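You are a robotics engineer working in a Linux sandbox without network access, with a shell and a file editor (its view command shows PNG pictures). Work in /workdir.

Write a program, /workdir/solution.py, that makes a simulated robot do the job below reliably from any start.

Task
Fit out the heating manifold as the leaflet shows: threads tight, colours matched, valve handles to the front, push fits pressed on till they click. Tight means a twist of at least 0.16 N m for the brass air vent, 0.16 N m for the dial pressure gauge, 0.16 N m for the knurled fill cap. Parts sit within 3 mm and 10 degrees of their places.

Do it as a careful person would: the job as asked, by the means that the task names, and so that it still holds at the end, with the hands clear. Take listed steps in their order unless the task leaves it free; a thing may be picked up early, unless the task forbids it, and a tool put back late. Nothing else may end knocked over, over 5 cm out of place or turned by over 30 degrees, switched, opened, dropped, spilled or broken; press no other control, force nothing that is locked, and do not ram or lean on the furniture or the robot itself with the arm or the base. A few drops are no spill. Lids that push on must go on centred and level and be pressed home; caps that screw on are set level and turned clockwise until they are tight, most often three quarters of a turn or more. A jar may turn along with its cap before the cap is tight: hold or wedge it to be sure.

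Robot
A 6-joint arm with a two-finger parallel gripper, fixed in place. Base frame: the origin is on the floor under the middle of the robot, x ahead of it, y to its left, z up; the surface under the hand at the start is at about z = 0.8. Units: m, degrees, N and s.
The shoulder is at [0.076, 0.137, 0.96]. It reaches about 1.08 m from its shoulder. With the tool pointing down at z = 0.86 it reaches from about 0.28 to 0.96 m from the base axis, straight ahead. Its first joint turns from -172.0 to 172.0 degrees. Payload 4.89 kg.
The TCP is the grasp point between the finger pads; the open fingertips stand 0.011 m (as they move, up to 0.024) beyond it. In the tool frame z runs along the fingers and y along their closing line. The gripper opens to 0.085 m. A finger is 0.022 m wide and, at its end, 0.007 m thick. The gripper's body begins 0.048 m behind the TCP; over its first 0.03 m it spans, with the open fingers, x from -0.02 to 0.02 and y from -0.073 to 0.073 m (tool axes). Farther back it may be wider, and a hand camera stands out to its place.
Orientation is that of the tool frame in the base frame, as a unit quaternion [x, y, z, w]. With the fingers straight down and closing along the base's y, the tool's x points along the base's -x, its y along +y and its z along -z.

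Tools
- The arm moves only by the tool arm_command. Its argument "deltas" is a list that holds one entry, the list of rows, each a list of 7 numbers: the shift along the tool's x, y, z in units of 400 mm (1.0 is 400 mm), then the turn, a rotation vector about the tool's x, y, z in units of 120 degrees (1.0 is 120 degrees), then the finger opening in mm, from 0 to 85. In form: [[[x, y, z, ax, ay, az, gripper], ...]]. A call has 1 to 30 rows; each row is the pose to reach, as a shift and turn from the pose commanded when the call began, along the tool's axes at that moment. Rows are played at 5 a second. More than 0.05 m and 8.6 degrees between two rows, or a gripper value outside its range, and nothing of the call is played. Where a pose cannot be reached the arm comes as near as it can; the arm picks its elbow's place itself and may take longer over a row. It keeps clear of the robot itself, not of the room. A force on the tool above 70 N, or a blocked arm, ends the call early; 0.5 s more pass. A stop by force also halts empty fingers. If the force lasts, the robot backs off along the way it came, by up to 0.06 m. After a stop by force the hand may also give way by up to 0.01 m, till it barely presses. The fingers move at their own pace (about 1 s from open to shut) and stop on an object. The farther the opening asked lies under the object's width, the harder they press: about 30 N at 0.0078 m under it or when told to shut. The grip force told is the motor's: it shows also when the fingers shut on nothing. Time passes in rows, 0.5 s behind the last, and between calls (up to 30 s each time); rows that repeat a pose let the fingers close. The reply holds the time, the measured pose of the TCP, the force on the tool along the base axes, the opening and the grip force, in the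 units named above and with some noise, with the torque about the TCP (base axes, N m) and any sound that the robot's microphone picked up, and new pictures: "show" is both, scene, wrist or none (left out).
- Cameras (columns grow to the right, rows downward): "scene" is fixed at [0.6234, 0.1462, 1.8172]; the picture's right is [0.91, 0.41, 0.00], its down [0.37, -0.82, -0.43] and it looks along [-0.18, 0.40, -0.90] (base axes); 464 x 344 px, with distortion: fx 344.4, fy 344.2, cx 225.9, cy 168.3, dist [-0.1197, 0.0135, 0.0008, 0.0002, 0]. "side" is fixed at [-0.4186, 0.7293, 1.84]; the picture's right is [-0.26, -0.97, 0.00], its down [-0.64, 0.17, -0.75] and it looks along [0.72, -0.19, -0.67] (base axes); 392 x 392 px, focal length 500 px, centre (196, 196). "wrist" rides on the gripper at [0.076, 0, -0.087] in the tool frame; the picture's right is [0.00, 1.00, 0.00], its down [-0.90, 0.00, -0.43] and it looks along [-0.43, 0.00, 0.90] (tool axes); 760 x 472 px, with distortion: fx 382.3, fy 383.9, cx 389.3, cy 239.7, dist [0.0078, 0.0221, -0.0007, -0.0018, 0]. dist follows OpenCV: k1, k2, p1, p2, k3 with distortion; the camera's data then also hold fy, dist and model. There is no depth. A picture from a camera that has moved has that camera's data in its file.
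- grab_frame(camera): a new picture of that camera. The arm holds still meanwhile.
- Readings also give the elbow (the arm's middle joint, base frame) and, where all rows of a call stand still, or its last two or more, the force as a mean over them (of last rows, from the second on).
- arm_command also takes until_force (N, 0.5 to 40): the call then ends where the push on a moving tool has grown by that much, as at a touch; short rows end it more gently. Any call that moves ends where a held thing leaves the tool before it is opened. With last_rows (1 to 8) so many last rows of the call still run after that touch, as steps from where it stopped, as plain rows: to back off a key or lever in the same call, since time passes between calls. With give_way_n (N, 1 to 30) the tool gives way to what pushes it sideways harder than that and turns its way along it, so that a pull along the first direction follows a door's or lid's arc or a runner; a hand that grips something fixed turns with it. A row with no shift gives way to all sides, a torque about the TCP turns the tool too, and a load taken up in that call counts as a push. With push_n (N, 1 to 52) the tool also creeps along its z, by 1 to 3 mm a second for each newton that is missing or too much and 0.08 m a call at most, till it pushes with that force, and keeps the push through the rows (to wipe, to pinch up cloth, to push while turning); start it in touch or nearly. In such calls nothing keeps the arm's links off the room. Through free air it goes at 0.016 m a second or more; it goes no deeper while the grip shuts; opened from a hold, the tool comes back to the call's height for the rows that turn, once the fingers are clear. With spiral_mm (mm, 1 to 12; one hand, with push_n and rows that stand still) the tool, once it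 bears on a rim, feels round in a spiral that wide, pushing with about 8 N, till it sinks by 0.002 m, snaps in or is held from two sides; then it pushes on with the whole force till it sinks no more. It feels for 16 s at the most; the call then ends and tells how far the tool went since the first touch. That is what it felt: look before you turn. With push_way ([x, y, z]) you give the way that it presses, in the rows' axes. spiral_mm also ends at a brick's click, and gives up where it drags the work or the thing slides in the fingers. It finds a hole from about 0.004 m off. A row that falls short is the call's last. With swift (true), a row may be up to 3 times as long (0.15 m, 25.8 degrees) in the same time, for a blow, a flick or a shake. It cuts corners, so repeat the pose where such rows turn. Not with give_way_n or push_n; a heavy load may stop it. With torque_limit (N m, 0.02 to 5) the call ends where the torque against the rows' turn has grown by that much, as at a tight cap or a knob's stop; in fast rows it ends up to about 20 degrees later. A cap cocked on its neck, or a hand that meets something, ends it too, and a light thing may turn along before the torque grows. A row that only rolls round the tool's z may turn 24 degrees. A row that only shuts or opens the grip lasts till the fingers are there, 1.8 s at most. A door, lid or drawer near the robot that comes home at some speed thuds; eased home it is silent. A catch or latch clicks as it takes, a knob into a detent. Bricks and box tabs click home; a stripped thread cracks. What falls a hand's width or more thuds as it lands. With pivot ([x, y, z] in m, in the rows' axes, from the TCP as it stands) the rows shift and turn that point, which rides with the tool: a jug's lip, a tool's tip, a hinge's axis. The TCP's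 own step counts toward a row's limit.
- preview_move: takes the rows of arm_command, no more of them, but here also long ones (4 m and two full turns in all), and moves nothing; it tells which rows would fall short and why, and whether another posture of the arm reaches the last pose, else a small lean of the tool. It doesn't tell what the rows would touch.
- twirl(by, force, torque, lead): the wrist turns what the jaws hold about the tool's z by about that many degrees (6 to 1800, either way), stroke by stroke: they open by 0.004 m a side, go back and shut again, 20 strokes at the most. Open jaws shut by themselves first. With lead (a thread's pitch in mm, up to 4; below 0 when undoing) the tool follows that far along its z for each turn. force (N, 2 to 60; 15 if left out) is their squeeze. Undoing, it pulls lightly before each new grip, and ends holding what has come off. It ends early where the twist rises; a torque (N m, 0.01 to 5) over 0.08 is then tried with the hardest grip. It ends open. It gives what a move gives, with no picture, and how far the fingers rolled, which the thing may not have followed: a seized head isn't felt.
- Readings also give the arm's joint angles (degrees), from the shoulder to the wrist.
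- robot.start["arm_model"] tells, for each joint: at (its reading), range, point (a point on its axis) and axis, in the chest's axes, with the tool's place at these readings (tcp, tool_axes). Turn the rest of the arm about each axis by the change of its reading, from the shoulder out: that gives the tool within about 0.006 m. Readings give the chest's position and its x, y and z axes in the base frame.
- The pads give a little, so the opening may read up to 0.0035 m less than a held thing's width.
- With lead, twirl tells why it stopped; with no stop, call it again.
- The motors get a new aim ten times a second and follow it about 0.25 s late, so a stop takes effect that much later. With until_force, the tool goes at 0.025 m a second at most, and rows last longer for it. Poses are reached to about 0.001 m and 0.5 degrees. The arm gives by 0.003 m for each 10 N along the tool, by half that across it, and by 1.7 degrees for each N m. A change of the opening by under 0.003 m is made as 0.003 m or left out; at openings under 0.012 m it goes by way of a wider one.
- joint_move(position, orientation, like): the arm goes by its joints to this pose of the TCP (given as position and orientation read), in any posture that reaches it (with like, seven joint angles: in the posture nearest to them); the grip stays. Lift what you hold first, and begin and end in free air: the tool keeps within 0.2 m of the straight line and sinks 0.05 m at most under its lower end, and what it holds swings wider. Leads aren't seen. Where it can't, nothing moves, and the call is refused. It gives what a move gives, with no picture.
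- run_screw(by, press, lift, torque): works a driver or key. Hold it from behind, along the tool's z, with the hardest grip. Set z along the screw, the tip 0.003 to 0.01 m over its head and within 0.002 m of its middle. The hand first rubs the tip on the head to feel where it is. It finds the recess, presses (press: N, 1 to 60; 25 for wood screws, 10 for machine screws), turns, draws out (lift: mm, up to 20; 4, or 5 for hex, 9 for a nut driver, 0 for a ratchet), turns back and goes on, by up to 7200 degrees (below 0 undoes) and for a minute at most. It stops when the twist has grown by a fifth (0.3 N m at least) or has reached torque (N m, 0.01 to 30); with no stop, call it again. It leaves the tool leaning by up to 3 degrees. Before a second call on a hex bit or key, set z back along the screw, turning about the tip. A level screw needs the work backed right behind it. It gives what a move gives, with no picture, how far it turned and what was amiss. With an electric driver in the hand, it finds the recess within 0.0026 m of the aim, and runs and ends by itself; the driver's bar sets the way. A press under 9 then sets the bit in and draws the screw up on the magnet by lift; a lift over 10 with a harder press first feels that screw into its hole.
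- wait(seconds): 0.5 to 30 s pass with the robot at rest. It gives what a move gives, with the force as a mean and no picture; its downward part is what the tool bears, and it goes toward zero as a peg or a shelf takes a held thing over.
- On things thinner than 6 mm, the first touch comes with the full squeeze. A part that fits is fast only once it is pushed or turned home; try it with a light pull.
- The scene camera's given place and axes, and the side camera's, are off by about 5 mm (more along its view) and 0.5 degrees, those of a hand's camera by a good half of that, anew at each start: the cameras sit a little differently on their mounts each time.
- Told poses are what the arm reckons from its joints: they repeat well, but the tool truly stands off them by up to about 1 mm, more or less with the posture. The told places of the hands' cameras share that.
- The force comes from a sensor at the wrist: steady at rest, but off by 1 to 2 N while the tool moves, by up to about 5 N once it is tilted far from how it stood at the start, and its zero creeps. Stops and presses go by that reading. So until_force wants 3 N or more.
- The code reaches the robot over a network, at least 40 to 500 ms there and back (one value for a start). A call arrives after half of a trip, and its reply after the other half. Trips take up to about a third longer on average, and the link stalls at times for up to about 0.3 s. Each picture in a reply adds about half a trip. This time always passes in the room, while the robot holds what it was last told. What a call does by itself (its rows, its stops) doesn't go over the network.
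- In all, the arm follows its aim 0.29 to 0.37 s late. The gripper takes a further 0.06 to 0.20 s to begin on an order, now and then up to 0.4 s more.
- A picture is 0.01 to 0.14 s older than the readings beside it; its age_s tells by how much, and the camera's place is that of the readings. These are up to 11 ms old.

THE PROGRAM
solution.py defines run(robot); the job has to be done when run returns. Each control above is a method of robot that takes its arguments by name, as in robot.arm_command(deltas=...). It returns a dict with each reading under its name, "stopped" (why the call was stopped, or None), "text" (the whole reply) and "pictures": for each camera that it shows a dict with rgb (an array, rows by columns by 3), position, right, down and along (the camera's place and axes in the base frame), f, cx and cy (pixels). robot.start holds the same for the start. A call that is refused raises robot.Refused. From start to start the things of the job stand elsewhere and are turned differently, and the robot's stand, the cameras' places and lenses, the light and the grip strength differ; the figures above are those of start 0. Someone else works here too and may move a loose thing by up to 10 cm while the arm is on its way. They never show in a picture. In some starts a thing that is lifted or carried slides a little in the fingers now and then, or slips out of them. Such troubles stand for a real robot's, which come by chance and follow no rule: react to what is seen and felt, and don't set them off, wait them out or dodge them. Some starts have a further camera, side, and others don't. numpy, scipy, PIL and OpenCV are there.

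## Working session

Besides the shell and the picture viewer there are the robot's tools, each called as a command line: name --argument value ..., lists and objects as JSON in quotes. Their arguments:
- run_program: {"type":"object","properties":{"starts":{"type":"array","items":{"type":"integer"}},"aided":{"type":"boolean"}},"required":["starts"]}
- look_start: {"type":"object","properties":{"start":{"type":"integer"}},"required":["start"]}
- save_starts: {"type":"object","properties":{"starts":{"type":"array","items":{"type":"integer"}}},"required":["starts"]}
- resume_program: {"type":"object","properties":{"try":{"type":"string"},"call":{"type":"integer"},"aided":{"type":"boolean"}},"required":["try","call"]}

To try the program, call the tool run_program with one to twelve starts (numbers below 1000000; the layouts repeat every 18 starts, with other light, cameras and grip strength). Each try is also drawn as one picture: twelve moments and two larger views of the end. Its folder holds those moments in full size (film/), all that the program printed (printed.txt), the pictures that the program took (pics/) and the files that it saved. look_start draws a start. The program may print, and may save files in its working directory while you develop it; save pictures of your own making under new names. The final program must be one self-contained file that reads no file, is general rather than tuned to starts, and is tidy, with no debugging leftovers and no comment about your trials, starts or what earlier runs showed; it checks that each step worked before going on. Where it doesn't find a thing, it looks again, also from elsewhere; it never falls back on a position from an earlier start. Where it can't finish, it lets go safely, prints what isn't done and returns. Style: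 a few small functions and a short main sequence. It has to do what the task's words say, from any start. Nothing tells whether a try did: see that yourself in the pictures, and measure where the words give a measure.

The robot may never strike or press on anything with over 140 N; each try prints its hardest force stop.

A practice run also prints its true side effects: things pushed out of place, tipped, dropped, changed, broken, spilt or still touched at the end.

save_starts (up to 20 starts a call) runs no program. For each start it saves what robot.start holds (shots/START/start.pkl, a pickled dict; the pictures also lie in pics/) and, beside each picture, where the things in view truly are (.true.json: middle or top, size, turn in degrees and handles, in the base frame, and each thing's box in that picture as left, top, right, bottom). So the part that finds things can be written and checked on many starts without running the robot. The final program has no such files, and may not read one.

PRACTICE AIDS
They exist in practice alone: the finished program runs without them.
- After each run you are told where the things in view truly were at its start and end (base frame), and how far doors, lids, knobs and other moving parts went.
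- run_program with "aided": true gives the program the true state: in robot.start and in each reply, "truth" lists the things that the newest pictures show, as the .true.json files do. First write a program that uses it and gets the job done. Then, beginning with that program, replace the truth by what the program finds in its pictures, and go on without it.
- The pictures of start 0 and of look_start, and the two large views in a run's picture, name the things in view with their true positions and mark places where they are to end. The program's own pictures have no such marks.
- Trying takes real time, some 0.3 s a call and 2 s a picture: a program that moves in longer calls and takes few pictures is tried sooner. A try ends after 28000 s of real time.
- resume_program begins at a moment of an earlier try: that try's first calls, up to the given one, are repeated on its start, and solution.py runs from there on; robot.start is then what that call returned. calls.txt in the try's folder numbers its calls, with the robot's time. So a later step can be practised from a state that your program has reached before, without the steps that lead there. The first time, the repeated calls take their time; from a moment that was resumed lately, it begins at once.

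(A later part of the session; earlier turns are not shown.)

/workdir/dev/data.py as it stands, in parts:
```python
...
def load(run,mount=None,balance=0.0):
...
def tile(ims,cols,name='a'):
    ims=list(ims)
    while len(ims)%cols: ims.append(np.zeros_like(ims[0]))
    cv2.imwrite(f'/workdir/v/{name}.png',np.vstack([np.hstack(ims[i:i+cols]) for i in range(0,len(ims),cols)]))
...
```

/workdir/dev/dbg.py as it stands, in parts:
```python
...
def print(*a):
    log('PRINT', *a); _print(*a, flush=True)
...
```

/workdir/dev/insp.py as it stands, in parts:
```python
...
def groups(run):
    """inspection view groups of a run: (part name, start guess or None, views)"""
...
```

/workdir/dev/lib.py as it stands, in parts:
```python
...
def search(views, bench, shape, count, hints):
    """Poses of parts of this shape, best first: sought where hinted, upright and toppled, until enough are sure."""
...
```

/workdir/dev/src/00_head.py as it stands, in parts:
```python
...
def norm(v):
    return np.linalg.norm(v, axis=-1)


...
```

```bash
cd /workdir/dev && diff src_v2/80_job.py src/80_job.py | head -150; cat src/70_plan.py
```

```text
8,9c8,10
< SURVEY_STOPS = np.array([-0.38, -0.29, -0.17, -0.07, 0.06, 0.15, 0.27, 0.37])  # uneven, as the ports repeat evenly
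< SURVEY_ROWS = [(-0.1, 0, 0.46, 14), (0.03, 0.06, 0.47, -14), (-0.22, 0, 0.36, 8), (0.1, 0, 0.4, 28)]  # y, z, range, lean
---
> SURVEY_STOPS = np.array([-47, -38, -29, -17, -7, 6, 15, 27, 37, 45]) / 100  # uneven, as the ports repeat evenly
> SURVEY_ROWS = [(-0.1, 0, 0.46, 14), (0.03, 0.06, 0.47, -14), (0.1, 0.15, 0.4, 0),  # y, z, range, lean
>                (-0.22, 0, 0.36, 8), (0.1, 0, 0.4, 28)]
16,17c17,18
<         self.pose, self.parts, self.clutter = pose, leaflet(), np.zeros((0, 3))
<         self.touched, self.doubted, self.surveys = [], [], 0
---
>         self.pose, self.steps, self.clutter = pose, leaflet(), np.zeros((0, 3))
>         self.parts, self.touched, self.doubted, self.surveys = sum(self.steps, []), [], [], 0
25a27,30
>     def below(self, part):
>         """The parts that come before this one at its port, from the bottom up."""
>         return [other for other in self.parts if other.port == part.port and other.seat < part.seat]
> 
38a44,52
>     def note_clutter(self, points):
>         """Keeps the points that are not on the manifold, on a part or stray by one. Tall things get a margin."""
>         x, y, z = abs(local(self.pose, points).T)
>         clutter = ((x > 0.175) | (y > 0.035)) & ~self.in_parts(points, 0.008)
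>         near = clutter & self.in_parts(points, 0.02)
>         clutter[near] = cKDTree(points[clutter]).query_ball_point(points[near], 0.01, return_length=True) > 25
>         tall = thinned(points[clutter & (z > 0.12) & ((x > 0.2) | (y > 0.08))], 0.01)
>         self.clutter = np.vstack([points[clutter], *(tall + 0.01 * side for side in [*around(4), -2 * Z])])
> 
53a68,77
> def measure_manifold(arm, rough):
>     """Looks at the manifold from several sides, which gives its exact pose and calibrates the hand camera."""
>     bench = Bench(rough)
>     views = [view for yaw, lean in CALIBRATION_ANGLES
>              for view in arm.visit(bench.room(), bench.at(0, -0.02, 0.03), 0.33, yaw, lean)]
>     bench.pose, arm.mount = calibrate(views, rough)
>     arm.balance = board_tone(views, bench.pose)
>     return bench
> 
> 
55c79
<     """Spots the manifold, swinging the arm aside for new pictures if need be, and calibrates the hand camera on it."""
---
>     """Spots and measures the manifold, swinging the arm aside for new pictures if need be."""
63,69c87,91
<         if score > 0.6:
<             bench = Bench(rough)
<             views = [view for yaw, lean in CALIBRATION_ANGLES
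<                      for view in arm.visit(bench.room(), bench.at(0, -0.02, 0.03), 0.33, yaw, lean)]
<             bench.pose, arm.mount = calibrate(views, rough)
<             arm.balance = board_tone(views, bench.pose)
<             return bench
---
>         try:
>             if score > 0.6:
>                 return measure_manifold(arm, rough)
>         except Trouble as trouble:
>             print(f"manifold: {trouble}")
74c96
<     """The poses of parts of this shape, best first: sought where hinted, upright and toppled, until enough are sure."""
---
>     """Poses of parts of this shape, best first: sought where hinted, upright and toppled, until enough are sure."""
93c115
<     for y, z, distance, lean in SURVEY_ROWS[:2 + bench.surveys]:
---
>     for y, z, distance, lean in SURVEY_ROWS[:3 + bench.surveys // 2]:
96c118
<     loose = {part: part.pose for part in bench.parts if not part.in_port}
---
>     points, loose = point_cloud(views, bench.pose), {part: part.pose for part in bench.parts if not part.in_port}
104,106c126
<     points = point_cloud(views, bench.pose)
<     x, y, _ = local(bench.pose, points).T
<     bench.clutter = points[((abs(x) > 0.175) | (abs(y) > 0.035)) & ~bench.in_parts(points, 0.008)]
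---
>     bench.note_clutter(points)
111,113c131,133
<     """The pose, set quite upright if it nearly is."""
<     top = pose @ shift(shape.hold[1] * Z)
<     return frame(origin(top), axis(top, 0)) @ shift(-shape.hold[1] * Z) if angle(axis(pose), Z) < 8 else pose
---
>     """The pose, set quite upright or quite upside down if it nearly is."""
>     top, up = pose @ shift(shape.hold[1] * Z), np.sign(axis(pose)[2]) * Z
>     return frame(origin(top), axis(top, 0), up) @ shift(-shape.hold[1] * Z) if angle(axis(pose), up) < 8 else pose
117c137
<     """The quality and pose of the best fit near the guess, in any stance and either way round."""
---
>     """The quality and pose of the best fit near the guess. A valve's ends look alike, so it keeps its direction."""
120,123c140,149
<     pose = settle(views, shape, [guess, *np.concatenate(guesses)])[1]
<     variants = np.concatenate([turn(X, np.array([0, 180] if shape.handle is None else [0])), turn(around(4), 12)])
<     pose = settle(views, shape, pose @ shift(shape.middle) @ variants @ shift(-shape.middle))[1]
<     return settle(views, shape, [pose])
---
>     quality, pose = settle(views, shape, [guess, *np.concatenate(guesses)])
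>     if quality < shape.sure:  # in deep shade the colours mislead, so go by the outline alone
>         stances = np.concatenate([UPRIGHT] + 3 * [toppled(shape)])
>         guesses = shift(RANDOM.normal(middle, 0.003, (len(stances), 3))) @ stances @ shift(-shape.middle)
>         pose = settle(views, shape, [pose, *grounded(bench.pose, shape, guesses)], (9, 7, 5, 4, 3, 2, 2))[1]
>     ends = turn(X, np.array([0, 180] if shape.handle is None else [180 * (dot(axis(pose), axis(guess)) < -0.5)]))
>     if shape.sunk:  # a tail's band is off its middle
>         ends = np.concatenate([ends, ends @ shift(-0.01 * Z)])
>     pose = settle(views, shape, swung(shape, pose, ends))[1]
>     return settle(views, shape, [settle(views, shape, [pose, *swung(shape, pose, turn(around(4), 12))])[1]])
127,129c153,156
<     """Measures a loose part from near by, from more sides unless it clearly stands upright. Returns the views."""
<     if part.pose is None:
<         raise Trouble("it was not found")
---
>     """Measures a loose part from near by, from more sides unless it clearly stands upright. Returns the views.
> 
>     A part whose colours show poorly, as in the hand's shadow, is believed if its outline fits the better.
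>     """
131d157
<     needed = shape.sure - 0.1 * min(bench.doubts(shape, part.pose), 1)
133c159,160
<         views += best_views([view for yaw, lean in angles for view in arm.visit(bench.room(), middle, 0.2, yaw, lean)], middle)
---
>         views += [view for yaw, lean in angles for view in arm.visit(bench.room(), middle, 0.2, yaw, lean)]
>         views = best_views(views, middle)
136c163
<             if quality < shape.sure - 0.3 or (quality > shape.sure + 0.1 and angle(axis(part.pose), Z) < 4):
---
>             if quality < 0.5 * shape.sure or (quality > shape.sure + 0.1 and angle(axis(part.pose), Z) < 4):
138c165,168
<     if quality < needed or bench.in_parts(place(part.pose, shape.skin), 2 * MM, part).mean() > 0.3:
---
>     support = fit(views, shape.outline, part.pose, part.pose, np.zeros(6), [2])[2] if views else 0
>     skin = place(part.pose, shape.skin)
>     if (quality * max(1, support / 0.26) < shape.sure
>             or (bench.in_parts(skin, 2 * MM, part) | in_manifold(bench.pose, skin)).mean() > 0.3):
141,142c171,173
<         raise Trouble("it is not where it was seen")
<     part.pose = straightened(shape, part.pose)
---
>         raise Trouble("it is not where it was looked for")
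>     part.hidden &= norm(middle_of(shape, part.pose) - middle) < 0.002
>     part.pose, part.quality = straightened(shape, part.pose), quality
159,161c190,192
<         stances += [(yaw @ turn(X, 90) @ shift(-shape.middle), True) for yaw in yaws]
<     narrow = shape.profile[:3, 1].max() < 0.01
<     return [(shift(spot - place(stance, shape.skin)[:, 2].min() * Z) @ stance, spin, 30 * narrow * (axis(stance)[2] > 0.9))
---
>         stances += [(yaw @ turn(Y, -90) @ shift(-shape.middle), shape.handle is None) for yaw in yaws]
>     wobble = 30 * (shape.profile[:3, 1].max() < 0.01)
>     return [(shift(spot - place(stance, shape.skin)[:, 2].min() * Z) @ stance, spin, wobble * (axis(stance)[2] > 0.9))
165,166c196,197
< def plan(arm, bench, part):
<     """How to take the part and where to: over its port, or else to a free spot from where that can be done.
---
> def transfers(arm, bench, part, grasps, costs):


# ---------------------------------------------------------------- choosing a grasp

AZIMUTHS = turn(Z, np.arange(0, 360, 15))
SPARE, SQUEEZE = 9 * MM, 10 * MM  # how much wider than a part the fingers open, and how much narrower they shut
APPROACH, LIFT, HOVER = 0.06, 0.045, 0.03


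def grasps_on(shape, offset=0.0):
    """Tool poses in the part's frame, by kind of hold and by azimuth from offset on, and how poor a hold each gives."""
    tip, line = tip_length(2 * shape.radius), np.arange(*shape.hold, MM)
    heights = np.arange(line[-1] + 0.003, line[0] - 0.004, -0.004)
    leans, heights, bites = grid(np.arange(-135, 136, 15), heights, np.array([0.35, 0.65]) * shape.radius).T
    holds = shift(np.outer(heights, Z)) @ frame(0 * X, X, -Z) @ turn(Y, leans) @ shift(np.outer(bites - tip, Z))
    x, _, z = np.moveaxis(local(holds, np.outer(line, Z)), -1, 0)
    on_pads = (abs(x) < 0.011) & (z < tip) & (z > tip - 0.037)
    contact = np.maximum(on_pads.sum(-1), 1)
    lever = abs(on_pads @ line / contact - shape.length / 2)
    costs = (15 + 300 * lever) / contact + abs(leans) / 45 + (leans != 0) * 0.005 / bites
    grasps = turn(Z, offset) @ AZIMUTHS @ holds[contact > 6, None]
    x, y, z = np.moveaxis(local(grasps, shape.skin), -1, 0)
    in_the_way = ((abs(x) < 0.014) & (z < tip + 1.5 * MM) & (abs(y) > shape.radius + MM)) | (z < -0.035)
    return grasps, np.where(in_the_way.any(-1), np.inf, costs[contact > 6, None])


def lifted(shape, pose, tool):
    """Where the tool takes a part first: up off its peg if it stands, else back the way the fingers came."""
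    if abs(axis(pose)[2]) > 0.9:
        return shift((LIFT + shape.sunk) * Z) @ tool
    return shift(0.005 * Z) @ tool @ shift(-APPROACH * Z)


def path_costs(arm, room, paths, opening, wanted=True):
    """How risky each path of tool poses is; infinite where it is out of reach, blocked or not wanted."""
    joints = joints_for(arm.base, paths)
    possible, risk = np.isfinite(joints).all((-1, -2)) & wanted, np.zeros(paths.shape[:-3])
    for index in range(paths.shape[-3]):
        if possible.any():
            things, floor = arm.gaps(room, joints[possible][:, index], opening)
            risk[possible] = np.maximum(risk[possible], 8 * np.exp(-things / 0.003) + 2 * np.exp(-floor / 0.002))
            possible[possible] = (things > -room.slack) & (floor > 0.5 * MM)
    stretch = np.exp((JOINT_LIMITS[0] - joints) / 10) + np.exp((joints - JOINT_LIMITS[1]) / 10)
    return np.where(possible, risk + stretch.max(-2).sum(-1), np.inf)


def pick_costs(arm, room, shape, pose, grasps, costs):
    """The costs of the grasps, with the risk of reaching in and lifting the part from this pose."""
    tools = (pose @ grasps)[..., None, :, :]
    paths = np.concatenate([tools @ shift(np.outer([0, 0.2, 0.5, 1], -APPROACH * Z)), lifted(shape, pose, tools)], -3)
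    return costs + path_costs(arm, room, paths, 2 * shape.radius + SPARE, np.isfinite(costs))


def place_costs(arm, room, shape, pose, grasps, rise, wanted):
    """The risk of setting the part down at this pose from so high above it."""
    paths = shift(np.outer([0, 0.5, 1], rise * Z)) @ (pose @ grasps)[..., None, :, :]
    return path_costs(arm, room, paths, 2 * shape.radius + SPARE, wanted)


def best_transfer(arm, room, shape, grasps, picks, goal, rise, spin):
    """The cost, the grasp and the goal of the best way to take a part to a goal, turned about its axis if spin."""
    if not spin:
        costs = picks + place_costs(arm, room, shape, goal, grasps, rise, np.isfinite(picks))
        best = np.unravel_index(np.argmin(costs), costs.shape)
        return costs[best], grasps[best], goal
    places = place_costs(arm, room, shape, goal, grasps, rise, np.isfinite(picks).any(1)[:, None])
    places += angle(axis(goal @ grasps, 0), -axis(room.bench, 1)) / 300
    costs = picks[:, :, None] + places[:, None]
    hold, taken, put = np.unravel_index(np.argmin(costs), costs.shape)
    return costs[hold, taken, put], grasps[hold, taken], goal @ AZIMUTHS[put] @ np.linalg.inv(AZIMUTHS[taken])
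```

```bash
cd /workdir/dev && for f in t42 t43 t44 t46 t47; do echo "#### $f"; cat $f.py; done; grep -n "def check_hold" -A16 src_v2/80_job.py
```

```text
#### t42
from data import *
import re
cases=[]
names={p.name:p for p in leaflet()}
for d in sorted(glob.glob('/workdir/runs/01[4-8]*')):
    if not os.path.exists(d+'/log.txt') or not os.path.exists(d+'/meta.pkl'): continue
    try: meta=pickle.load(open(d+'/meta.pkl','rb'))
    except Exception as e: print(d,e); continue
    F=sorted(glob.glob(d+'/pics/*_wrist.png'),key=lambda f:int(os.path.basename(f).split('_')[0]))[1:]
    M=[(m,f) for m,f in zip(meta,F) if m['tag']=='check_hold']
    L=open(d+'/log.txt').read().split('\n'); k=-1; ctx=None; run=[]
    for i,l in enumerate(L):
        m=re.search(r'lean (\d+) tip',l)
        if m: lean=int(m.group(1))
        if re.search(r'#\d+ (set_in|lay_down) ',l): ctx=l.split()[2]
        if re.search(r'#\d+ check_hold ',l): k+=1
        if ' change [' in l and k<len(M):
            m,f=M[k]; vec=lambda key,s:np.array(re.search(key+r' \[(.*?)\]',s).group(1).replace(',',' ').split(),float)
            ax=vec('axis',L[i+1])
            if ctx!='set_in' or ax[2]<.999: continue
            p=json.load(open(f[:-4]+'.json')); assert abs(np.array(p['position'])-m['pos']).max()<1e-3
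            off=vec('off truth',L[i+1]) if 'off truth' in L[i+1] else None
            run.append(dict(run=os.path.basename(d),f=f,m={a:b for a,b in m.items() if a!='truth'},name=m['part'],lean=lean,mid=vec('mid',L[i+1])/1e3,off=off,old=vec('change',l)))
    offs=[c['off'] for c in run if c['off'] is not None]
    for c in run: c['true']=None if c['off'] is None else c['off']-np.median(offs,0)
    cases+=run
pickle.dump(cases,open('hold.pkl','wb')); print(len(cases),sum(c['true'] is not None for c in cases))
#### t43
from clean import *
from multiprocessing import Pool
cases=pickle.load(open('hold.pkl','rb')); names={p.name:p for p in leaflet()}
def one(c):
    m=c['m']; view=view_of(c['f'],m); shape=names[c['name']].shape; b=m['bench']; tool=m['tool']
    pose=b@shift(c['mid'])@turn(Z,np.array(-90.))@shift(-shape.middle)
    tips=origin(tool@shift(.015*Z))
    gripped = origin(pose) + axis(pose) * np.clip(dot(tips - origin(pose), axis(pose)), *shape.hold)
    pivot = frame(gripped, np.cross(axis(tool, 1), axis(pose)), axis(pose)); out=[]
    for slide in np.arange(-.002, 0.021, 0.002):
      for tilt in (0,-2.5,2.5):
        for side in (0,-.001,.001):
            st=shift(-slide*Z+side*axis(tool,1))@pivot@turn(Y,np.array(tilt))@np.linalg.inv(pivot)@pose
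            f,_,s=fit([view], shape.whole.outline, st, pivot,[0.001, 0.0005, 0.002, 0.01, 0.04, 0], [5, 3, 2, 2])
            d=(middle_of(shape,f)-middle_of(shape,pose))@b[:3,:3]*1e3; foot=(origin(f)-origin(pose))@b[:3,:3]*1e3
            out.append([slide*1e3,tilt,s,float(colour_score([view],shape.whole,f)),*d,*foot,angle(axis(f),axis(pose)),side*1e3,*(axis(tool,1)@b[:3,:3])])
    return np.array(out)
if __name__=='__main__':
    t=time.time()
    with Pool(2) as p: R=p.map(one,cases,4)
    pickle.dump(R,open('holdfits.pkl','wb')); print(time.time()-t)
#### t44
import pickle,numpy as np
np.set_printoptions(precision=1,suppress=True,linewidth=200)
C=pickle.load(open('hold.pkl','rb')); R=pickle.load(open('holdfits.pkl','rb'))
def ev(name,score,show=False):
    E=[];bad=[];U=[];S=[];Yy=[];T=[]
    for c,r in zip(C,R):
        k=np.argmax(score(r)); S.append(r[k,2]); T.append(r[k,10])
        if c['true'] is None: U.append(r[k,6]); continue
        if np.linalg.norm(c['true'][:2])>4 or c['true'][2]<-5: continue
        e=r[k,4:7]+c['true']; E.append(e); y=r[k,12:15]; Yy.append([e@y,c['true']@y])
        if abs(e[2])>3.2: bad.append((c['run'],c['name'],c['lean'],c['true'].round(1).tolist(),r[k,[6,2,3,10]].round(2).tolist()))
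    E=np.array(E); print(name,'rms',np.sqrt((E**2).mean(0)).round(2).tolist(),'y kept/dropped',np.std(Yy,0).round(2).tolist(),'bad',len(bad),'un',np.sort(U)[:3],'sup',np.percentile(S,[1,10,50]).round(2).tolist(),'tilt',np.percentile(T,[50,90]))
    if show:
        for b in bad: print('    ',*b)
ev('old',lambda r:r[:,2]-.005*r[:,0]-9*(r[:,1]!=0)-9*(r[:,0]<0)-9*(r[:,11]!=0))
for name,mask in (('all',lambda r:0),('notilt',lambda r:r[:,1]!=0)):
 for tp in (.01,.02):
  for w in (0,.15):
    for step in (0,.05):
        ev(name+' tp %.2f col %.2f step %.2f'%(tp,w,step),lambda r:r[:,2]+w*r[:,3]-.004*abs(r[:,6])-step*np.clip(abs(r[:,6])/3,0,1)-tp*r[:,10]-9*mask(r),tp==.01 and w>0 and step>0)
#### t46
from clean import *
import lib
np.set_printoptions(precision=2)
F,B,mount,bal=cal('020_start139',(.562,.563))
part=B.parts[5]; shape=part.shape
V=[cview(f,mount,bal) for f in F[127:132]]
guess=swung(shape,B.port(part,part.seat),turn(X,np.array(180)))
mid=middle_of(shape,guess)
def floating(views,shape,seed,stances,count):
    scatter = RANDOM.normal(0, 0.3 * shape.length, (len(stances), count, 3)) * RANDOM.random((count, 1)) ** 0.5
    middles = shift(seed + scatter) @ stances[:, None] @ turn(Z, RANDOM.uniform(0, 360, count))
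    for spread in (1, 0.8, 0.6, 0.4, 0.3, 0.2, 0):
        poses = middles @ shift(-shape.middle)
        scores = colour_score(views, shape, poses)
        best = np.take_along_axis(poses, np.argsort(-scores)[:, :2, None, None], 1)
        changes = RANDOM.normal(0, spread, (len(stances), 2, 10, 6)) * [0.005, 0.005, 0.005, .1, .1, 0.6]
        changes[:, :, 0] = 0
        middles = (best[:, :, None] @ shift(shape.middle) @ step(changes)).reshape(len(stances), -1, 4, 4)
    scores = scores.max(1)
    return scores.max(), best[np.argsort(-scores)[:6], 0]
ims=[]
for n in (2,5):
    W=best_views(V[:n],mid)
    for k in range(3):
        t=time.time(); sc,G=floating(W,shape,mid,toppled(shape),160); q,p=settle(W,shape,G); q,p=settle(W,shape,[settle(W, shape, [p, *swung(shape, p, turn(around(4), 12))])[1]])
        print(n,len(W),'col %.2f q %.2f'%(sc,q),local(B.pose,middle_of(shape,p)[None])[0]*1e3,axis(p)@B.pose[:3,:3],axis(p,0)@B.pose[:3,:3],'support %.2f'%fit(W,shape.outline,p,p,np.zeros(6),[2])[2],'%.1f s'%(time.time()-t))
tile([overlay(v,place(p,shape.outline(local(p,origin(v.camera)[None])[0])[0]),middle_of(shape,p),(70,80),1.6,1.2) for v in V],5)
#### t47
from data import *
from multiprocessing import Pool
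np.set_printoptions(precision=2)
def judge(W,B,part):
    shape=part.shape; g=B.port(part,part.ready); W=best_views(W,middle_of(shape,g))
    if len(W)<2: return None
    q,p=measure(W,B,shape,g); s=fit(W,shape.outline,p,p,np.zeros(6),[2])[2]; skin=place(p,shape.skin)
    return q*max(1,s/.26)/shape.sure,(B.in_parts(skin,2*MM,part)|in_manifold(B.pose,skin)).mean(),local(B.pose,middle_of(shape,p)[None])[0]*1e3-[PORTS[part.port]*1e3,0,0],angle(axis(p),Z)
def one(d):
    meta=pickle.load(open(d+'/meta.pkl','rb')); F=sorted(glob.glob(d+'/pics/*_wrist.png'),key=lambda f:int(os.path.basename(f).split('_')[0]))[1:]
    out=[]; names=[p.name for p in leaflet()]
    ver=[(m,f) for m,f in zip(meta,F) if m['tag']=='verify']
    if len(ver)<20: return []
    m0=ver[0][0]
    for k in range(12):
        B=Bench(m0['bench']); part=B.parts[k]
        for o in B.parts[:k]: o.pose=B.port(o,o.seat)
        if k==0: W=[view_of(f,{**m,'mount':m0['mount'],'balance':m0['balance']}) for m,f in zip(meta[:7],F)]
        else:
            j=min([i+1 for i,(m,f) in enumerate(ver) if m['part']==names[k-1]],default=None)
            if j is None: continue
            W=[view_of(f,m) for m,f in ver[j-1:j+1]]; B.pose=ver[j][0]['bench']
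        r=judge(W,B,part)
        if r: out.append((os.path.basename(d),part.name,*r))
    return out
if __name__=='__main__':
    D=sorted(glob.glob('/workdir/runs/016*'))+sorted(glob.glob('/workdir/runs/018*'))[:5]
    with Pool(2) as p: R=sum(p.map(one,D,1),[])
    for n in [p.name for p in leaflet()]:
        print(n,sorted([round(float(r[2]),2) for r in R if r[1]==n and r[3]<=.3])[::-1][:6])
    for r in R:
        if r[2]>.9 and r[3]<=.3: print(r[:2],'%.2f %.2f'%r[2:4],r[4],'%.0f'%r[5])
230:def check_hold(arm, part):
231-    """Looks at the part in the hand, where it may have slid."""
232-    shape, view = part.shape, arm.look()
233-    check_grip(arm, part)
234-    pose, tips = arm.pose @ arm.held, origin(arm.pose @ shift(0.015 * Z))
235-    gripped = origin(pose) + axis(pose) * np.clip(dot(tips - origin(pose), axis(pose)), *shape.hold)
236-    pivot, fits = frame(gripped, np.cross(axis(arm.pose, 1), axis(pose)), axis(pose)), []
237-    spread = [0.001, 0.0005, 0.002, 0.01, 0.04, 0 if shape.handle is None else 0.02]
238-    for slide in np.arange(0, 0.013, 0.002):
239-        fitted, _, support = fit([view], lambda eye: shape.outline(eye, whole=True), shift(-slide * Z) @ pose, pivot,
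240-                                 spread, [5, 3, 2, 2])
241-        fits.append((support - 5 * slide, fitted))
242-    arm.carry(shape, np.linalg.inv(arm.pose) @ max(fits, key=lambda result: result[0])[1])
243-
244-
245-def let_go(arm, part):
246-    part.pose = arm.pose @ arm.held
```

```bash
cd /workdir && grep -h -A60 " plan .* tail" runs/0{18,19,2[0-4]}_*/log.txt | grep -E "lean|change|foot|PRINT" | awk '/lean/{p=($0 !~ /lean (0|15|30) /)} p' | cut -c1-170 | head -70; cat dev/src/60_motion.py
```

```text
1355.0       lean 75 tip at [-2.8 -2.8 11.9] to_port True tool axis at goal [0.25, 0.93, -0.26]
1376.9       change [ 0.1 -0.3  0.  -0.1 -0.  -0. ] width 24.4
1380.8     #498 {'until_force': 5} foot [-29.2  -0.2 184.9] roll 0 stopped=row 8: F force=[1.9, -0.9, 1.5] gripper=0.0244
1382.9     #499 {'push_n': 8} foot [-29.1  -0.5 177.8] roll 1 force=[1.7, -1.1, 1.9] gripper=0.0244
1384.9     #500 {'push_n': 8} foot [-29.1  -0.3 171.2] roll 1 force=[1.7, -0.5, 2.0] gripper=0.0244
1386.9     #501 {'push_n': 8} foot [-29.3  -0.7 167.6] roll 1 force=[1.5, -0.6, 8.2] gripper=0.0244
1004.0       lean 75 tip at [ 2.8  2.8 11.9] to_port True tool axis at goal [0.25, 0.93, -0.26]
1029.3       change [ 0.2 -0.4  0.5 -0.5  0.2 -0. ] width 24.8
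1033.2     #347 {'until_force': 5} foot [-87.6  -0.5 185.8] roll 4 stopped=row 7: F force=[-3.2, -6.1, 1.1] gripper=0.0248
1035.2     #348 {'push_n': 8} foot [-87.3  -0.5 177.3] roll 4 force=[-2.8, -6.1, 1.4] gripper=0.0248
1037.2     #349 {'push_n': 8} foot [-87.2  -0.6 168.5] roll 4 force=[-2.5, -6.4, 3.6] gripper=0.0248
1097.6       lean 60 tip at [-3.5 -0.9  6.9] to_port True tool axis at goal [0.0, 0.87, -0.5]
1122.6       change [ 0.5  0.4  0.6  0.2 -1.   0. ] width 24.8
1126.4     #385 {'until_force': 5} foot [-28.5  -0.5 185.8] roll -5 stopped=row 7: F force=[-2.8, -5.2, 1.1] gripper=0.0248
1128.4     #386 {'push_n': 8} foot [-28.2  -0.  178.8] roll -5 force=[-2.2, -4.8, 1.9] gripper=0.0248
1130.4     #387 {'push_n': 8} foot [-28.2  -0.2 170.4] roll -5 force=[-2.2, -4.9, 1.5] gripper=0.0248
1388.0       lean 90 tip at [-5.6 -5.6 13. ] to_port True tool axis at goal [-0.97, -0.26, -0.0]
1419.1       change [-0.5  0.5  0.8 -0.2  0.4 -0. ] width 24.8
1425.1     #430 {'until_force': 5} foot [ 29.4   0.1 169. ] roll 1 stopped=row 15: F heard=snap force=[-0.2, -0.6, -3.2] gripper=0.0248
1468.0 PRINT The manifold is fitted out.
1514.5       lean 90 tip at [ 5.6 -5.6  1. ] to_port True tool axis at goal [-0.26, 0.97, -0.0]
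1546.8       change [-0.3 -0.1  0.2  0.7  0.5  0. ] width 25.0
1552.6     #504 {'until_force': 5} foot [ 29.2   0.1 167.9] roll 1 stopped=row 16: F heard=snap force=[2.8, -2.1, -4.3] gripper=0.025
1590.4 PRINT The manifold is fitted out.
1245.5       lean 75 tip at [ 2.   3.5 11.9] to_port True tool axis at goal [-0.97, -0.0, -0.26]
1269.3       change [ 0.  -0.6  0.  -1.5  0.8 -0. ] width 24.8
1275.1     #427 {'until_force': 5} foot [ 29.4  -0.2 167.7] roll 24 stopped=row 17: F force=[1.8, 0.8, 1.5] gripper=0.0248
1314.0 PRINT The manifold is fitted out.
1421.7       lean 90 tip at [2.1 3.6 1. ] to_port True tool axis at goal [-0.26, 0.97, -0.0]
1456.4 PRINT cap on the yellow tail: it slipped out of the fingers
1346.6       lean 45 tip at [-0.5  1.3 82.6] to_port True tool axis at goal [-0.7, -0.09, -0.71]
1369.1 PRINT red tail: the fingers met something on their way in
1397.5 PRINT red tail: there is no way to take it
1706.3       lean 105 tip at [ 1.   1.7 48.5] to_port False tool axis at goal [-0.37, -0.02, -0.93]
1748.6       change [ 0.5  1.  -1.3 -1.5  1.  -0. ] width 14.7
1754.3     #810 {'until_force': 4} foot [ 32.4 -99.1  -5.4] roll 41 stopped=row 19: F force=[0.8, -0.9, -0.1] gripper=0.0147
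1781.6       lean 75 tip at [ 1.9 -0.5 59.5] to_port True tool axis at goal [0.48, 0.84, -0.26]
1810.3       change [-3.2  1.  -0.3  1.1  3.   0. ] width 14.7
1814.5     #834 {'until_force': 5} foot [-87.3   0.3 118. ] roll 8 stopped=row 6: F force=[2.2, -3.6, -0.5] gripper=0.0147
1816.5     #835 {'push_n': 8} foot [-87.1  -0.1 117.7] roll 7 force=[0.8, -4.9, 8.4] gripper=0.0147
1833.4     #836 {'spiral_mm': 4, 'push_n': 8} foot [-88.4   4.3 114.8] roll 6 force=[0.4, -6.5, 6.2] gripper=0.0147 the too=[0.0025, 0.0028, -0.0028]
1835.9       change [-3.8  1.   2.7  0.7  2.9 -0. ] width 14.7
1840.1     #840 {'until_force': 5} foot [-86.6  -1.8 117.2] roll 5 stopped=row 6: F force=[2.4, -3.3, -2.4] gripper=0.0147
1842.1     #841 {'push_n': 8} foot [-86.2  -0.8 117.1] roll 5 force=[2.7, -4.8, 6.9] gripper=0.0147
1859.0     #842 {'spiral_mm': 4, 'push_n': 8} foot [-90.9  -1.7 114.4] roll 5 force=[0.6, -9.3, 6.7] gripper=0.0147 the too=[-0.0037, 0.0021, -0.0027]
1860.5 PRINT red tail: it does not go into its port
1871.2       change [-0.3  0.3  1.3 -0.1 -1.5 -0. ] width 14.4
1876.4     #848 {'until_force': 4} foot [  31.5 -100.5    4.1] roll -122 stopped=row 18: F force=[1.3, -1.9, 0.2] gripper=0.0144
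1908.0       lean 75 tip at [ 0.5 -1.9 59.5] to_port True tool axis at goal [0.48, 0.84, -0.26]
1936.4       change [ 1.3 -3.8  1.4 -3.  -1.2 -0. ] width 14.4
1940.3     #872 {'until_force': 5} foot [-87.3  -0.  119.5] roll 11 stopped=row 5: F force=[1.9, -3.6, -0.8] gripper=0.0144
1942.3     #873 {'push_n': 8} foot [-86.7   0.6 119.1] roll 11 force=[2.5, -3.0, 7.4] gripper=0.0144
1959.2     #874 {'spiral_mm': 4, 'push_n': 8} foot [-87.7   3.5 117.3] roll 11 force=[1.2, -3.8, 6.6] gripper=0.0144 the too=[0.0018, 0.0024, -0.0019]
1961.7       change [-0.4  0.3  0.3  0.3  0.4 -0. ] width 14.4
1966.0     #878 {'until_force': 5} foot [-86.7  -0.6 117.6] roll 11 stopped=row 6: F force=[2.7, -3.5, -0.7] gripper=0.0144
1968.0     #879 {'push_n': 8} foot [-86.2  -0.  117.5] roll 11 force=[2.7, -4.6, 7.3] gripper=0.0144
1984.9     #880 {'spiral_mm': 4, 'push_n': 8} foot [-86.5   1.7 115.1] roll 10 force=[0.8, -3.1, 6.4] gripper=0.0144 the too=[0.0014, 0.0005, -0.002]
1986.4 PRINT red tail: it does not go into its port
1996.1       change [-0.  -0.4  0.6 -0.4  0.1  0. ] width 14.4
2001.2     #885 {'until_force': 4} foot [ 32.  -99.7   1.8] roll -120 stopped=row 17: F force=[0.4, -1.9, 0.4] gripper=0.0144
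2032.5       lean 75 tip at [-1.7  1.  59.5] to_port True tool axis at goal [0.48, 0.84, -0.26]
2060.9       change [ 2.9 -1.3  0.2 -1.2 -2.8 -0. ] width 14.4
2065.0     #909 {'until_force': 5} foot [-86.7   0.4 117.8] roll 8 stopped=row 6: F force=[2.3, -3.2, -0.3] gripper=0.0144
2067.0     #910 {'push_n': 8} foot [-87.1   0.5 117.7] roll 8 force=[0.5, -3.5, 8.0] gripper=0.0144
2083.9     #911 {'spiral_mm': 4, 'push_n': 8} foot [-87.5   1.3 114.6] roll 6 force=[1.1, -3.6, 4.7] gripper=0.0144 the too=[0.0004, 0.0001, -0.0031]
2086.4       change [ 0.4 -0.2  3.  -0.1 -0.2 -0. ] width 14.4
2090.5     #915 {'until_force': 5} foot [-86.6  -0.7 117.5] roll 8 stopped=row 6: F force=[2.5, -3.4, -0.8] gripper=0.0144
2092.5     #916 {'push_n': 8} foot [-86.5  -0.6 117.3] roll 8 force=[0.5, -4.7, 7.3] gripper=0.0144
2109.4     #917 {'spiral_mm': 4, 'push_n': 8} foot [-86.7   1.9 114.7] roll 6 force=[2.8, -1.9, 5.3] gripper=0.0144 the too=[0.0019, 0.0, -0.0028]
2110.9 PRINT red tail: it does not go into its port


# ---------------------------------------------------------------- moving

CAMERA_AT, CAMERA_ALONG = np.array([0.076, 0, -0.087]), unit(np.array([-0.43, 0, 0.90]))
NO_BALLS = np.zeros((0, 4))


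class Route(NamedTuple):
    way: np.ndarray
    gaps: np.ndarray
    risks: np.ndarray

    def cost(self):
        return len(self.way) + self.risks.sum()


class Arm:
    """The robot's calls, in terms of poses."""

    def __init__(self, robot):
        self.robot, self.reply = robot, robot.start
        self.base = np.add(robot.start["chest position"], robot.start["arm_model"]["point"][0])
        self.opening = min(self.width, 85 * MM)
        self.mount, self.balance = np.eye(4), 0.0
        self.held, self.load, self.heard = None, NO_BALLS, ""

    @property
    def pose(self):
        pose = shift(self.reply["position"])
        pose[:3, :3] = Rotation.from_quat(self.reply["orientation"]).as_matrix()
        return pose

    @property
    def joints(self):
        return np.delete(self.reply["joint angles"], 2)

    @property
    def width(self):
        return self.reply["gripper_width"]

    def carry(self, shape, held):
        """Notes the pose of the part in the hand, in the tool's frame; None if the hand is empty."""
        self.held, self.load = held, NO_BALLS
        if held is not None:
            centres = place(held, np.outer(np.linspace(0.2, 0.85, 4), shape.length * Z))
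            self.load = np.c_[centres, np.full(4, shape.radius)]

    def rows(self, steps, **options):
        """Plays shifts and turns, given in the tool's axes."""
        scale = np.repeat([1 / 0.4, 3 / (2 * np.pi)], 3)
        rows = [[*(six * scale).tolist(), round(float(self.opening) / MM, 2)] for six in steps]
        return self.note(self.robot.arm_command(deltas=[rows], **options))

    def note(self, reply):
        self.reply, self.heard = reply, self.heard + str(reply.get("heard", ""))
        return reply

    def hold(self, count=2, **options):
        return self.rows(np.zeros((count, 6)), **options)

    def grip(self, opening):
        if opening != self.opening:
            self.opening = opening
            self.hold(2)

    def twirl(self, **options):
        self.note(self.robot.twirl(**options))
        self.opening = min(self.width, 85 * MM)
        return self.reply

    def follow(self, poses, **options):
        """Goes through the poses; tells whether it came to the end of them."""
        for first in range(0, len(poses), 30):
            if self.rows([step_between(self.pose, pose) for pose in poses[first:first + 30]], **options)["stopped"]:
                return False
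        return True

    def move(self, goal, pace=0.02, **options):
        """Goes straight to the goal, so many metres a row."""
        way = step_between(self.pose, goal)
        count = int(max(norm(way[:3]) / pace, norm(way[3:]) / np.radians(6))) + 1
        return self.follow(self.pose @ step(np.outer(np.arange(1, count + 1) / count, way)), **options)

    def look(self):
        return View(self.hold(1, show="wrist")["pictures"]["wrist"], self.mount, self.balance, self.pose, self.width)

    def gaps(self, room, joints, opening=None):
        balls = hand_balls(self.width if opening is None else opening)
        return room.gaps(*arm_balls(self.base, joints, np.vstack([balls, self.load])))

    def withdrawn(self, joints, back, height, inward):
        """The joints after drawing back along the tool, then up to a height and toward the base, as reach allows."""
        pose = links_at(self.base, joints)[3] @ shift(-back * Z)
        outward = unit((origin(pose) - self.base) * [1, 1, 0])
        moves = max(height - pose[2, 3], 0) * Z - np.outer(inward + np.arange(0, 0.3, 0.02), outward)
        return next((one for one in joints_for(self.base, shift(moves) @ pose) if np.isfinite(one[0])), joints)

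    def ways(self, start, end, level):
        """Ways from joints to joints as lists of stops, from the straight one to long detours."""
        yield [start, end]
        for back, inward in ((0, 0), (0, 0.14), (0.1, 0), (0.1, 0.14)):
            for height in level + np.arange(0.1, 0.41, 0.06):
                out, home = ([joints, self.withdrawn(joints, back, 0, 0), self.withdrawn(joints, back, height, 0),
                              self.withdrawn(joints, back, height, inward)] for joints in (start, end))
                yield out + home[::-1]

    def spaced(self, stops, paces):
        """Joint angles from stop to stop, so many metres apart along the tool's way as paces say."""
        fine = np.vstack([np.linspace(a, b, max(600 // len(stops), 8)) for a, b in zip(stops, stops[1:])])
        poses = links_at(self.base, fine)[3]
        turns = Rotation.from_matrix((np.linalg.inv(poses[:-1]) @ poses[1:])[:, :3, :3]).magnitude()
        lengths = np.maximum(norm(np.diff(origin(poses), axis=0)), turns * 0.32)
        paces = np.interp(np.linspace(0, 1, len(lengths)), np.linspace(0, 1, len(paces)), paces)
        effort = np.r_[0, np.cumsum(lengths / paces)]
        marks = np.linspace(0, effort[-1], int(effort[-1]) + 2)
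        return np.stack([np.interp(marks, effort, angles) for angles in fine.T], -1)

    def rated(self, room, stops):
        """The way through the stops, with its gaps to the things in the room and the risk that it runs at each step."""
        way = self.spaced(stops, [0.015])
        gaps = np.minimum(*self.gaps(room, way))
        along = 0.015 * np.minimum(np.arange(len(way)), np.arange(len(way))[::-1])
        wanted = np.minimum(0.025, min(gaps[0], gaps[-1]) + 0.25 * along)
        return Route(way, gaps, 3e5 * np.maximum(wanted - gaps, 0) ** 2)

    def route(self, room, end):
        """The best of several ways over and round the things in the room, bent aside where it still comes near them."""
        routes = []
        for stops in self.ways(self.joints, end, origin(room.bench)[2]):
            routes.append(self.rated(room, stops))
            if routes[-1].risks.sum() < 1:
                break
        best = min(routes, key=Route.cost)
        for _ in range(300):
            if best.risks.sum() < 10:
                break
            last, width = len(best.way) - 1, RANDOM.integers(2, 10)
            middle = RANDOM.choice(last + 1, p=best.risks / best.risks.sum())
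            bump = np.interp(range(last + 1), [max(middle - width, 0), middle, min(middle + width, last)], [0, 1, 0])
            bent = best.way + np.outer(bump, RANDOM.normal(0, 0.4 * width, 6) * [0.4, 0.5, 0.8, 1, 1, 1.5])
            bent[1:-1] = bent[1:-1].clip(*JOINT_LIMITS)
            best = min(best, self.rated(room, bent), key=Route.cost)
        return best

    def travel(self, room, goal):
        """Goes to the goal by a clear way, slowly near things."""
        end = joints_for(self.base, goal)
        if np.isnan(end[0]):
            raise Trouble("a pose is out of reach")
        way, gaps, _ = self.route(room, end)
        if self.held is None and gaps.min() < min(gaps[0], gaps[-1], 0) - 3 * MM:
            raise Trouble("there is no clear way")
        options = {"until_force": 8} if gaps.min() < 2 * MM else {}
        if not self.follow(links_at(self.base, self.spaced(way, np.clip(gaps * 1.5, 0.012, 0.04))[1:])[3], **options):
            raise Trouble("the arm was stopped on its way")
        if norm(step_between(self.pose, goal) * np.repeat([1, 0.1], 3)) > 0.008:
            raise Trouble("the arm did not get to its goal")

    def visit(self, room, target, distance, yaw=0, lean=0, opening=85 * MM):
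        """Takes a picture of the target, from nearer the base or farther away if the place asked for is no good."""
        wish = (shift(target - origin(room.bench)) @ room.bench @ turn(Z, yaw) @ DOWN @ turn(Y, lean))
        across = unit(np.cross(target - self.base, Z))
        tips, extras = grid(np.arange(0, 46, 5), np.arange(0, 0.21, 0.04)).T
        poses = (shift(target) @ turn(across, tips) @ shift(-target) @ wish
                 @ shift(-CAMERA_AT - np.outer(distance + extras, CAMERA_ALONG)))
        joints = joints_for(self.base, poses)
        for index in np.argsort(tips + 400 * extras):
            if np.isfinite(joints[index, 0]) and min(self.gaps(room, joints[index], 85 * MM)) > 0.02:
                self.travel(room, poses[index])
                self.grip(opening)
                return [self.look()]
        return []grep: runs/019_*/log.txt: No such file or directory
```

```bash
cd /workdir/dev && cat > t52.py <<'EOF'
import pickle,numpy as np
np.set_printoptions(precision=1,suppress=True,linewidth=200)
C=pickle.load(open('hold.pkl','rb')); R=pickle.load(open('holdfits.pkl','rb'))
def kind(c):
    n=c['name']; k='cap' if n.startswith('cap') else n.split()[-1] if n.split()[-1] in('valve','tail') else 'thread'
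    return k+(' side' if c['lean']>=40 else '')
def ev(name,score):
    E={}
    for c,r in zip(C,R):
        if c['true'] is None or np.linalg.norm(c['true'][:2])>4 or c['true'][2]<-5: continue
        y=r[0,12:15]
        if score is None: e=c['true'].copy(); t=0
        else:
            k=np.argmax(score(r)); e=r[k,7:10]-y*(y@r[k,4:7])+c['true']; t=r[k,10]
        E.setdefault(kind(c),[]).append([np.linalg.norm(e[:2]),abs(e[2]),t])
    print(name)
    for k in sorted(E):
        e=np.array(E[k]); print('    %-12s n %3d lateral'%(k,len(e)),np.percentile(e[:,0],[50,90,100]),'z',np.percentile(e[:,1],[50,90,100]),'tilt',np.percentile(e[:,2],[50,90,100]))
ev('none',None)
base=lambda r:r[:,2]+.15*r[:,3]-.004*abs(r[:,6])-.05*np.clip(abs(r[:,6])/3,0,1)
ev('v3',lambda r:base(r)-.01*r[:,10])
ev('tp .03',lambda r:base(r)-.03*r[:,10])
ev('tp .06',lambda r:base(r)-.06*r[:,10])
ev('notilt',lambda r:base(r)-.01*r[:,10]-9*(r[:,1]!=0))
EOF
python3 t52.py
cat > t53.py <<'EOF'
from data import *
run='024_start148'
meta=pickle.load(open(f'/workdir/runs/{run}/meta.pkl','rb')); F=sorted(glob.glob(f'/workdir/runs/{run}/pics/*_wrist.png'),key=lambda f:int(os.path.basename(f).split('_')[0]))[1:]
M=[(m,f) for m,f in zip(meta,F) if m['tag']=='check_hold' and m['call'] in (832,838,870,876,907,944)]
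tile([cv2.resize(cv2.imread(f)[::-1,::-1][:, 230:530],None,fx=1.0,fy=1.0) for m,f in M],6)
EOF
OMP_NUM_THREADS=1 python3 t53.py
```

```text
none
    cap          n  54 lateral [0.4 0.9 1. ] z [ 0.4  1.1 14. ] tilt [0. 0. 0.]
    cap side     n  10 lateral [1.3 1.8 2. ] z [1.3 2.7 2.7] tilt [0. 0. 0.]
    tail         n  66 lateral [0.5 1.1 1.9] z [0.8 2.  8.3] tilt [0. 0. 0.]
    tail side    n   2 lateral [1.8 2.3 2.4] z [2.  3.  3.2] tilt [0. 0. 0.]
    thread       n  49 lateral [0.6 1.5 2.2] z [0.4 1.7 2.9] tilt [0. 0. 0.]
    thread side  n  27 lateral [1.  2.5 3.4] z [1.7 3.  3.6] tilt [0. 0. 0.]
    valve        n  82 lateral [0.5 1.2 2.1] z [ 0.4  1.3 18.3] tilt [0. 0. 0.]
    valve side   n   6 lateral [1.6 1.9 1.9] z [1.4 2.2 2.2] tilt [0. 0. 0.]
v3
    cap          n  54 lateral [0.5 1.  1.9] z [0.5 1.4 2.3] tilt [0.3 2.2 4.3]
    cap side     n  10 lateral [1.  1.6 2.1] z [0.9 1.5 2.2] tilt [0.8 2.1 3.3]
    tail         n  66 lateral [1.2 1.9 2.9] z [0.6 1.6 2.7] tilt [1.1 1.8 2.4]
    tail side    n   2 lateral [1.4 2.5 2.7] z [0.4 0.5 0.6] tilt [2.7 4.  4.3]
    thread       n  49 lateral [0.7 1.6 3.6] z [0.5 1.3 2.4] tilt [0.9 2.2 4. ]
    thread side  n  27 lateral [1.2 3.  3.7] z [1.2 2.2 3.2] tilt [0.8 2.9 4.3]
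    valve        n  82 lateral [0.6 1.5 2.1] z [0.5 1.4 2.3] tilt [0.6 1.4 2.4]
    valve side   n   6 lateral [0.8 2.  2.1] z [0.5 1.1 1.3] tilt [0.6 1.3 1.8]
tp .03
    cap          n  54 lateral [0.4 0.9 1.9] z [0.5 1.3 2.4] tilt [0.3 1.3 2.9]
    cap side     n  10 lateral [1.  1.6 2.1] z [0.9 1.5 2.2] tilt [0.8 2.1 3.3]
    tail         n  66 lateral [1.1 1.9 2.9] z [0.6 1.7 2.7] tilt [0.9 1.6 2.4]
    tail side    n   2 lateral [0.3 0.5 0.5] z [0.4 0.5 0.5] tilt [1.1 1.2 1.2]
    thread       n  49 lateral [0.7 1.3 3.6] z [0.5 1.5 2.6] tilt [0.7 1.5 4. ]
    thread side  n  27 lateral [1.2 2.6 3.2] z [1.3 2.3 3.2] tilt [0.7 2.4 3.6]
    valve        n  82 lateral [0.6 1.4 2.1] z [0.5 1.1 2.3] tilt [0.4 1.3 2.4]
    valve side   n   6 lateral [0.8 2.  2.1] z [0.5 1.1 1.3] tilt [0.6 1.3 1.8]
tp .06
    cap          n  54 lateral [0.4 0.9 1. ] z [0.5 1.1 2.4] tilt [0.3 0.7 2. ]
    cap side     n  10 lateral [1.  1.6 2.1] z [1.  2.1 2.2] tilt [0.7 1.9 2. ]
    tail         n  66 lateral [1.1 1.8 2.6] z [0.7 1.7 2.3] tilt [0.8 1.3 2. ]
    tail side    n   2 lateral [0.3 0.5 0.5] z [0.4 0.5 0.5] tilt [1.1 1.2 1.2]
    thread       n  49 lateral [0.6 1.3 2.1] z [0.5 1.3 2.6] tilt [0.5 1.2 1.4]
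    thread side  n  27 lateral [1.2 2.4 2.7] z [1.3 2.3 3.2] tilt [0.6 2.4 3.6]
    valve        n  82 lateral [0.6 1.4 2.1] z [0.5 1.1 1.9] tilt [0.4 0.8 2. ]
    valve side   n   6 lateral [1.1 2.  2.1] z [0.5 1.1 1.3] tilt [0.5 0.7 0.8]
notilt
    cap          n  54 lateral [0.4 0.9 1.5] z [0.4 1.3 2.4] tilt [0.3 1.  3. ]
    cap side     n  10 lateral [1.  1.6 2.1] z [1.  2.1 2.2] tilt [0.6 1.8 2. ]
    tail         n  66 lateral [1.1 1.7 3. ] z [0.6 1.8 2.3] tilt [0.7 1.3 2.1]
    tail side    n   2 lateral [0.3 0.5 0.5] z [0.4 0.5 0.5] tilt [1.1 1.2 1.2]
    thread       n  49 lateral [0.7 1.3 2.1] z [0.5 1.4 2.6] tilt [0.5 1.  1.5]
    thread side  n  27 lateral [0.7 2.1 2.7] z [1.4 2.4 4.1] tilt [0.6 1.1 2.5]
    valve        n  82 lateral [0.6 1.4 2.1] z [0.5 1.1 2. ] tilt [0.5 0.8 2.1]
    valve side   n   6 lateral [0.9 2.  2.1] z [0.5 1.1 1.3] tilt [0.5 1.2 1.5]
```

View /workdir/v/a.png

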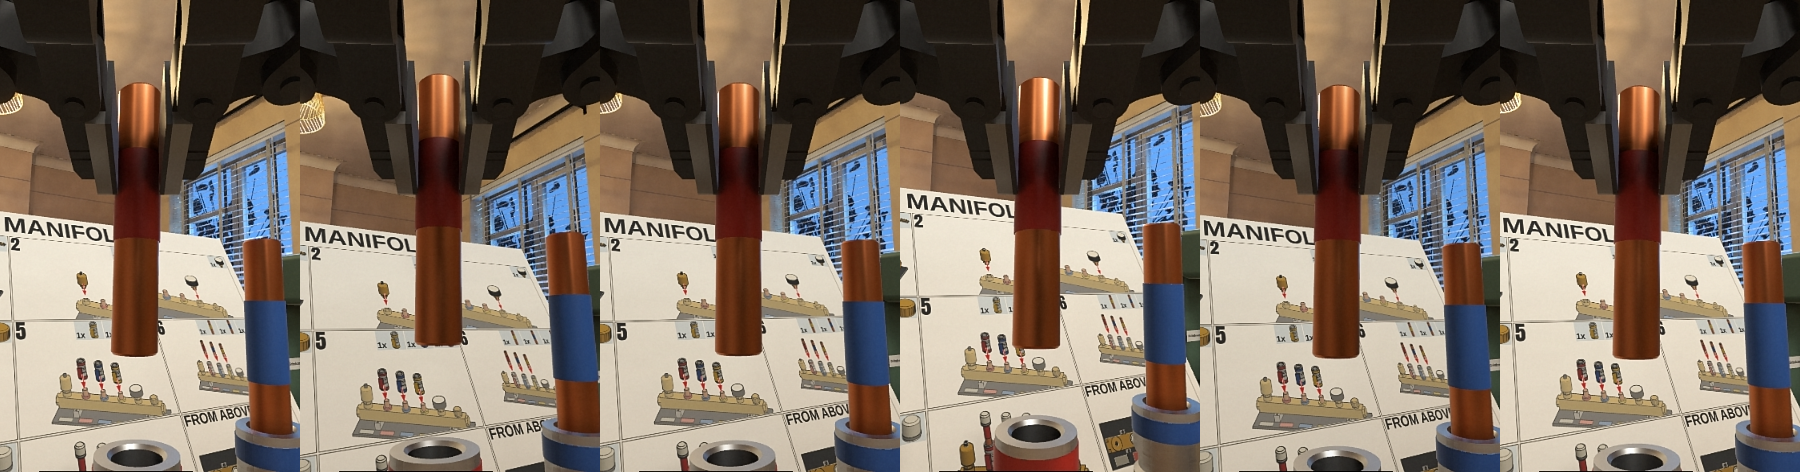

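```bash
cd /workdir && python3 - <<'EOF'
import glob,re,collections
H=collections.Counter()
for f in sorted(glob.glob('runs/*/log.txt')):
    L=open(f).read().split('\n'); first=False; lean=None
    for i,l in enumerate(L):
        m=re.search(r'lean (\d+) tip',l)
        if m: lean=int(m.group(1))
        m=re.search(r'#\d+ (set_in|lay_down) (.*) cpu',l)
        if m: ctx,name=m.group(1),m.group(2); first=ctx=='set_in'
        m=re.search(r'before mid .*off truth (\[.*\]) tilt (\d+)/(\d+)',l)
        if m and first:
            first=False
            t=min(int(m.group(3)),180-int(m.group(3))); H[(lean>=40,min(t,6))]+=1
            a=re.search(r'off truth (\[.*\]) tilt (\d+)/',L[i+1])
            if t>=3: print(f.split('/')[1],name,'lean',lean,'true tilt',t,'before',m.group(1),'after',a and a.groups())
print(sorted(H.items()))
EOF
```

```text
014_start14 cap on the yellow tail lean 75 true tilt 3 before [ 1.  -0.5 -0.5] after ('[ 1.2 -0.6 -0.2]', '0')
014_start4 air vent lean 75 true tilt 3 before [ 0.4 -0.8 -0.3] after ('[ 0.2 -0.3 -0.5]', '0')
014_start9 cap on the yellow tail lean 75 true tilt 3 before [ 1.5 -0.  -0.5] after ('[ 1.4  0.4 -0. ]', '1')
016_start84 blue valve lean 60 true tilt 6 before [ 4.2 -0.4 -0.2] after ('[ 4.8 -0.7 -2. ]', '1')
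016_start85 air vent lean 75 true tilt 3 before [-0.2 -2.6 -0.8] after ('[-0.1 -1.6 -0.7]', '2')
017_start72 yellow tail lean 75 true tilt 3 before [-0.1 -2.4  0.6] after ('[-0.3 -2.6  0.8]', '1')
023_start144 blue valve lean 15 true tilt 5 before [-0.1 -0.4 11.8] after ('[-0.1  0.4 -2.6]', '5')
023_start147 pressure gauge lean 45 true tilt 3 before [-1.3 -0.7  6.2] after ('[-0.9 -0.4  0.5]', '2')
024_start150 blue valve lean 60 true tilt 4 before [2.4 0.4 0.8] after ('[1.  0.4 0.3]', '3')
[((False, 0), 233), ((False, 1), 87), ((False, 2), 6), ((False, 5), 1), ((True, 0), 12), ((True, 1), 39), ((True, 2), 15), ((True, 3), 6), ((True, 4), 1), ((True, 6), 1)]
```

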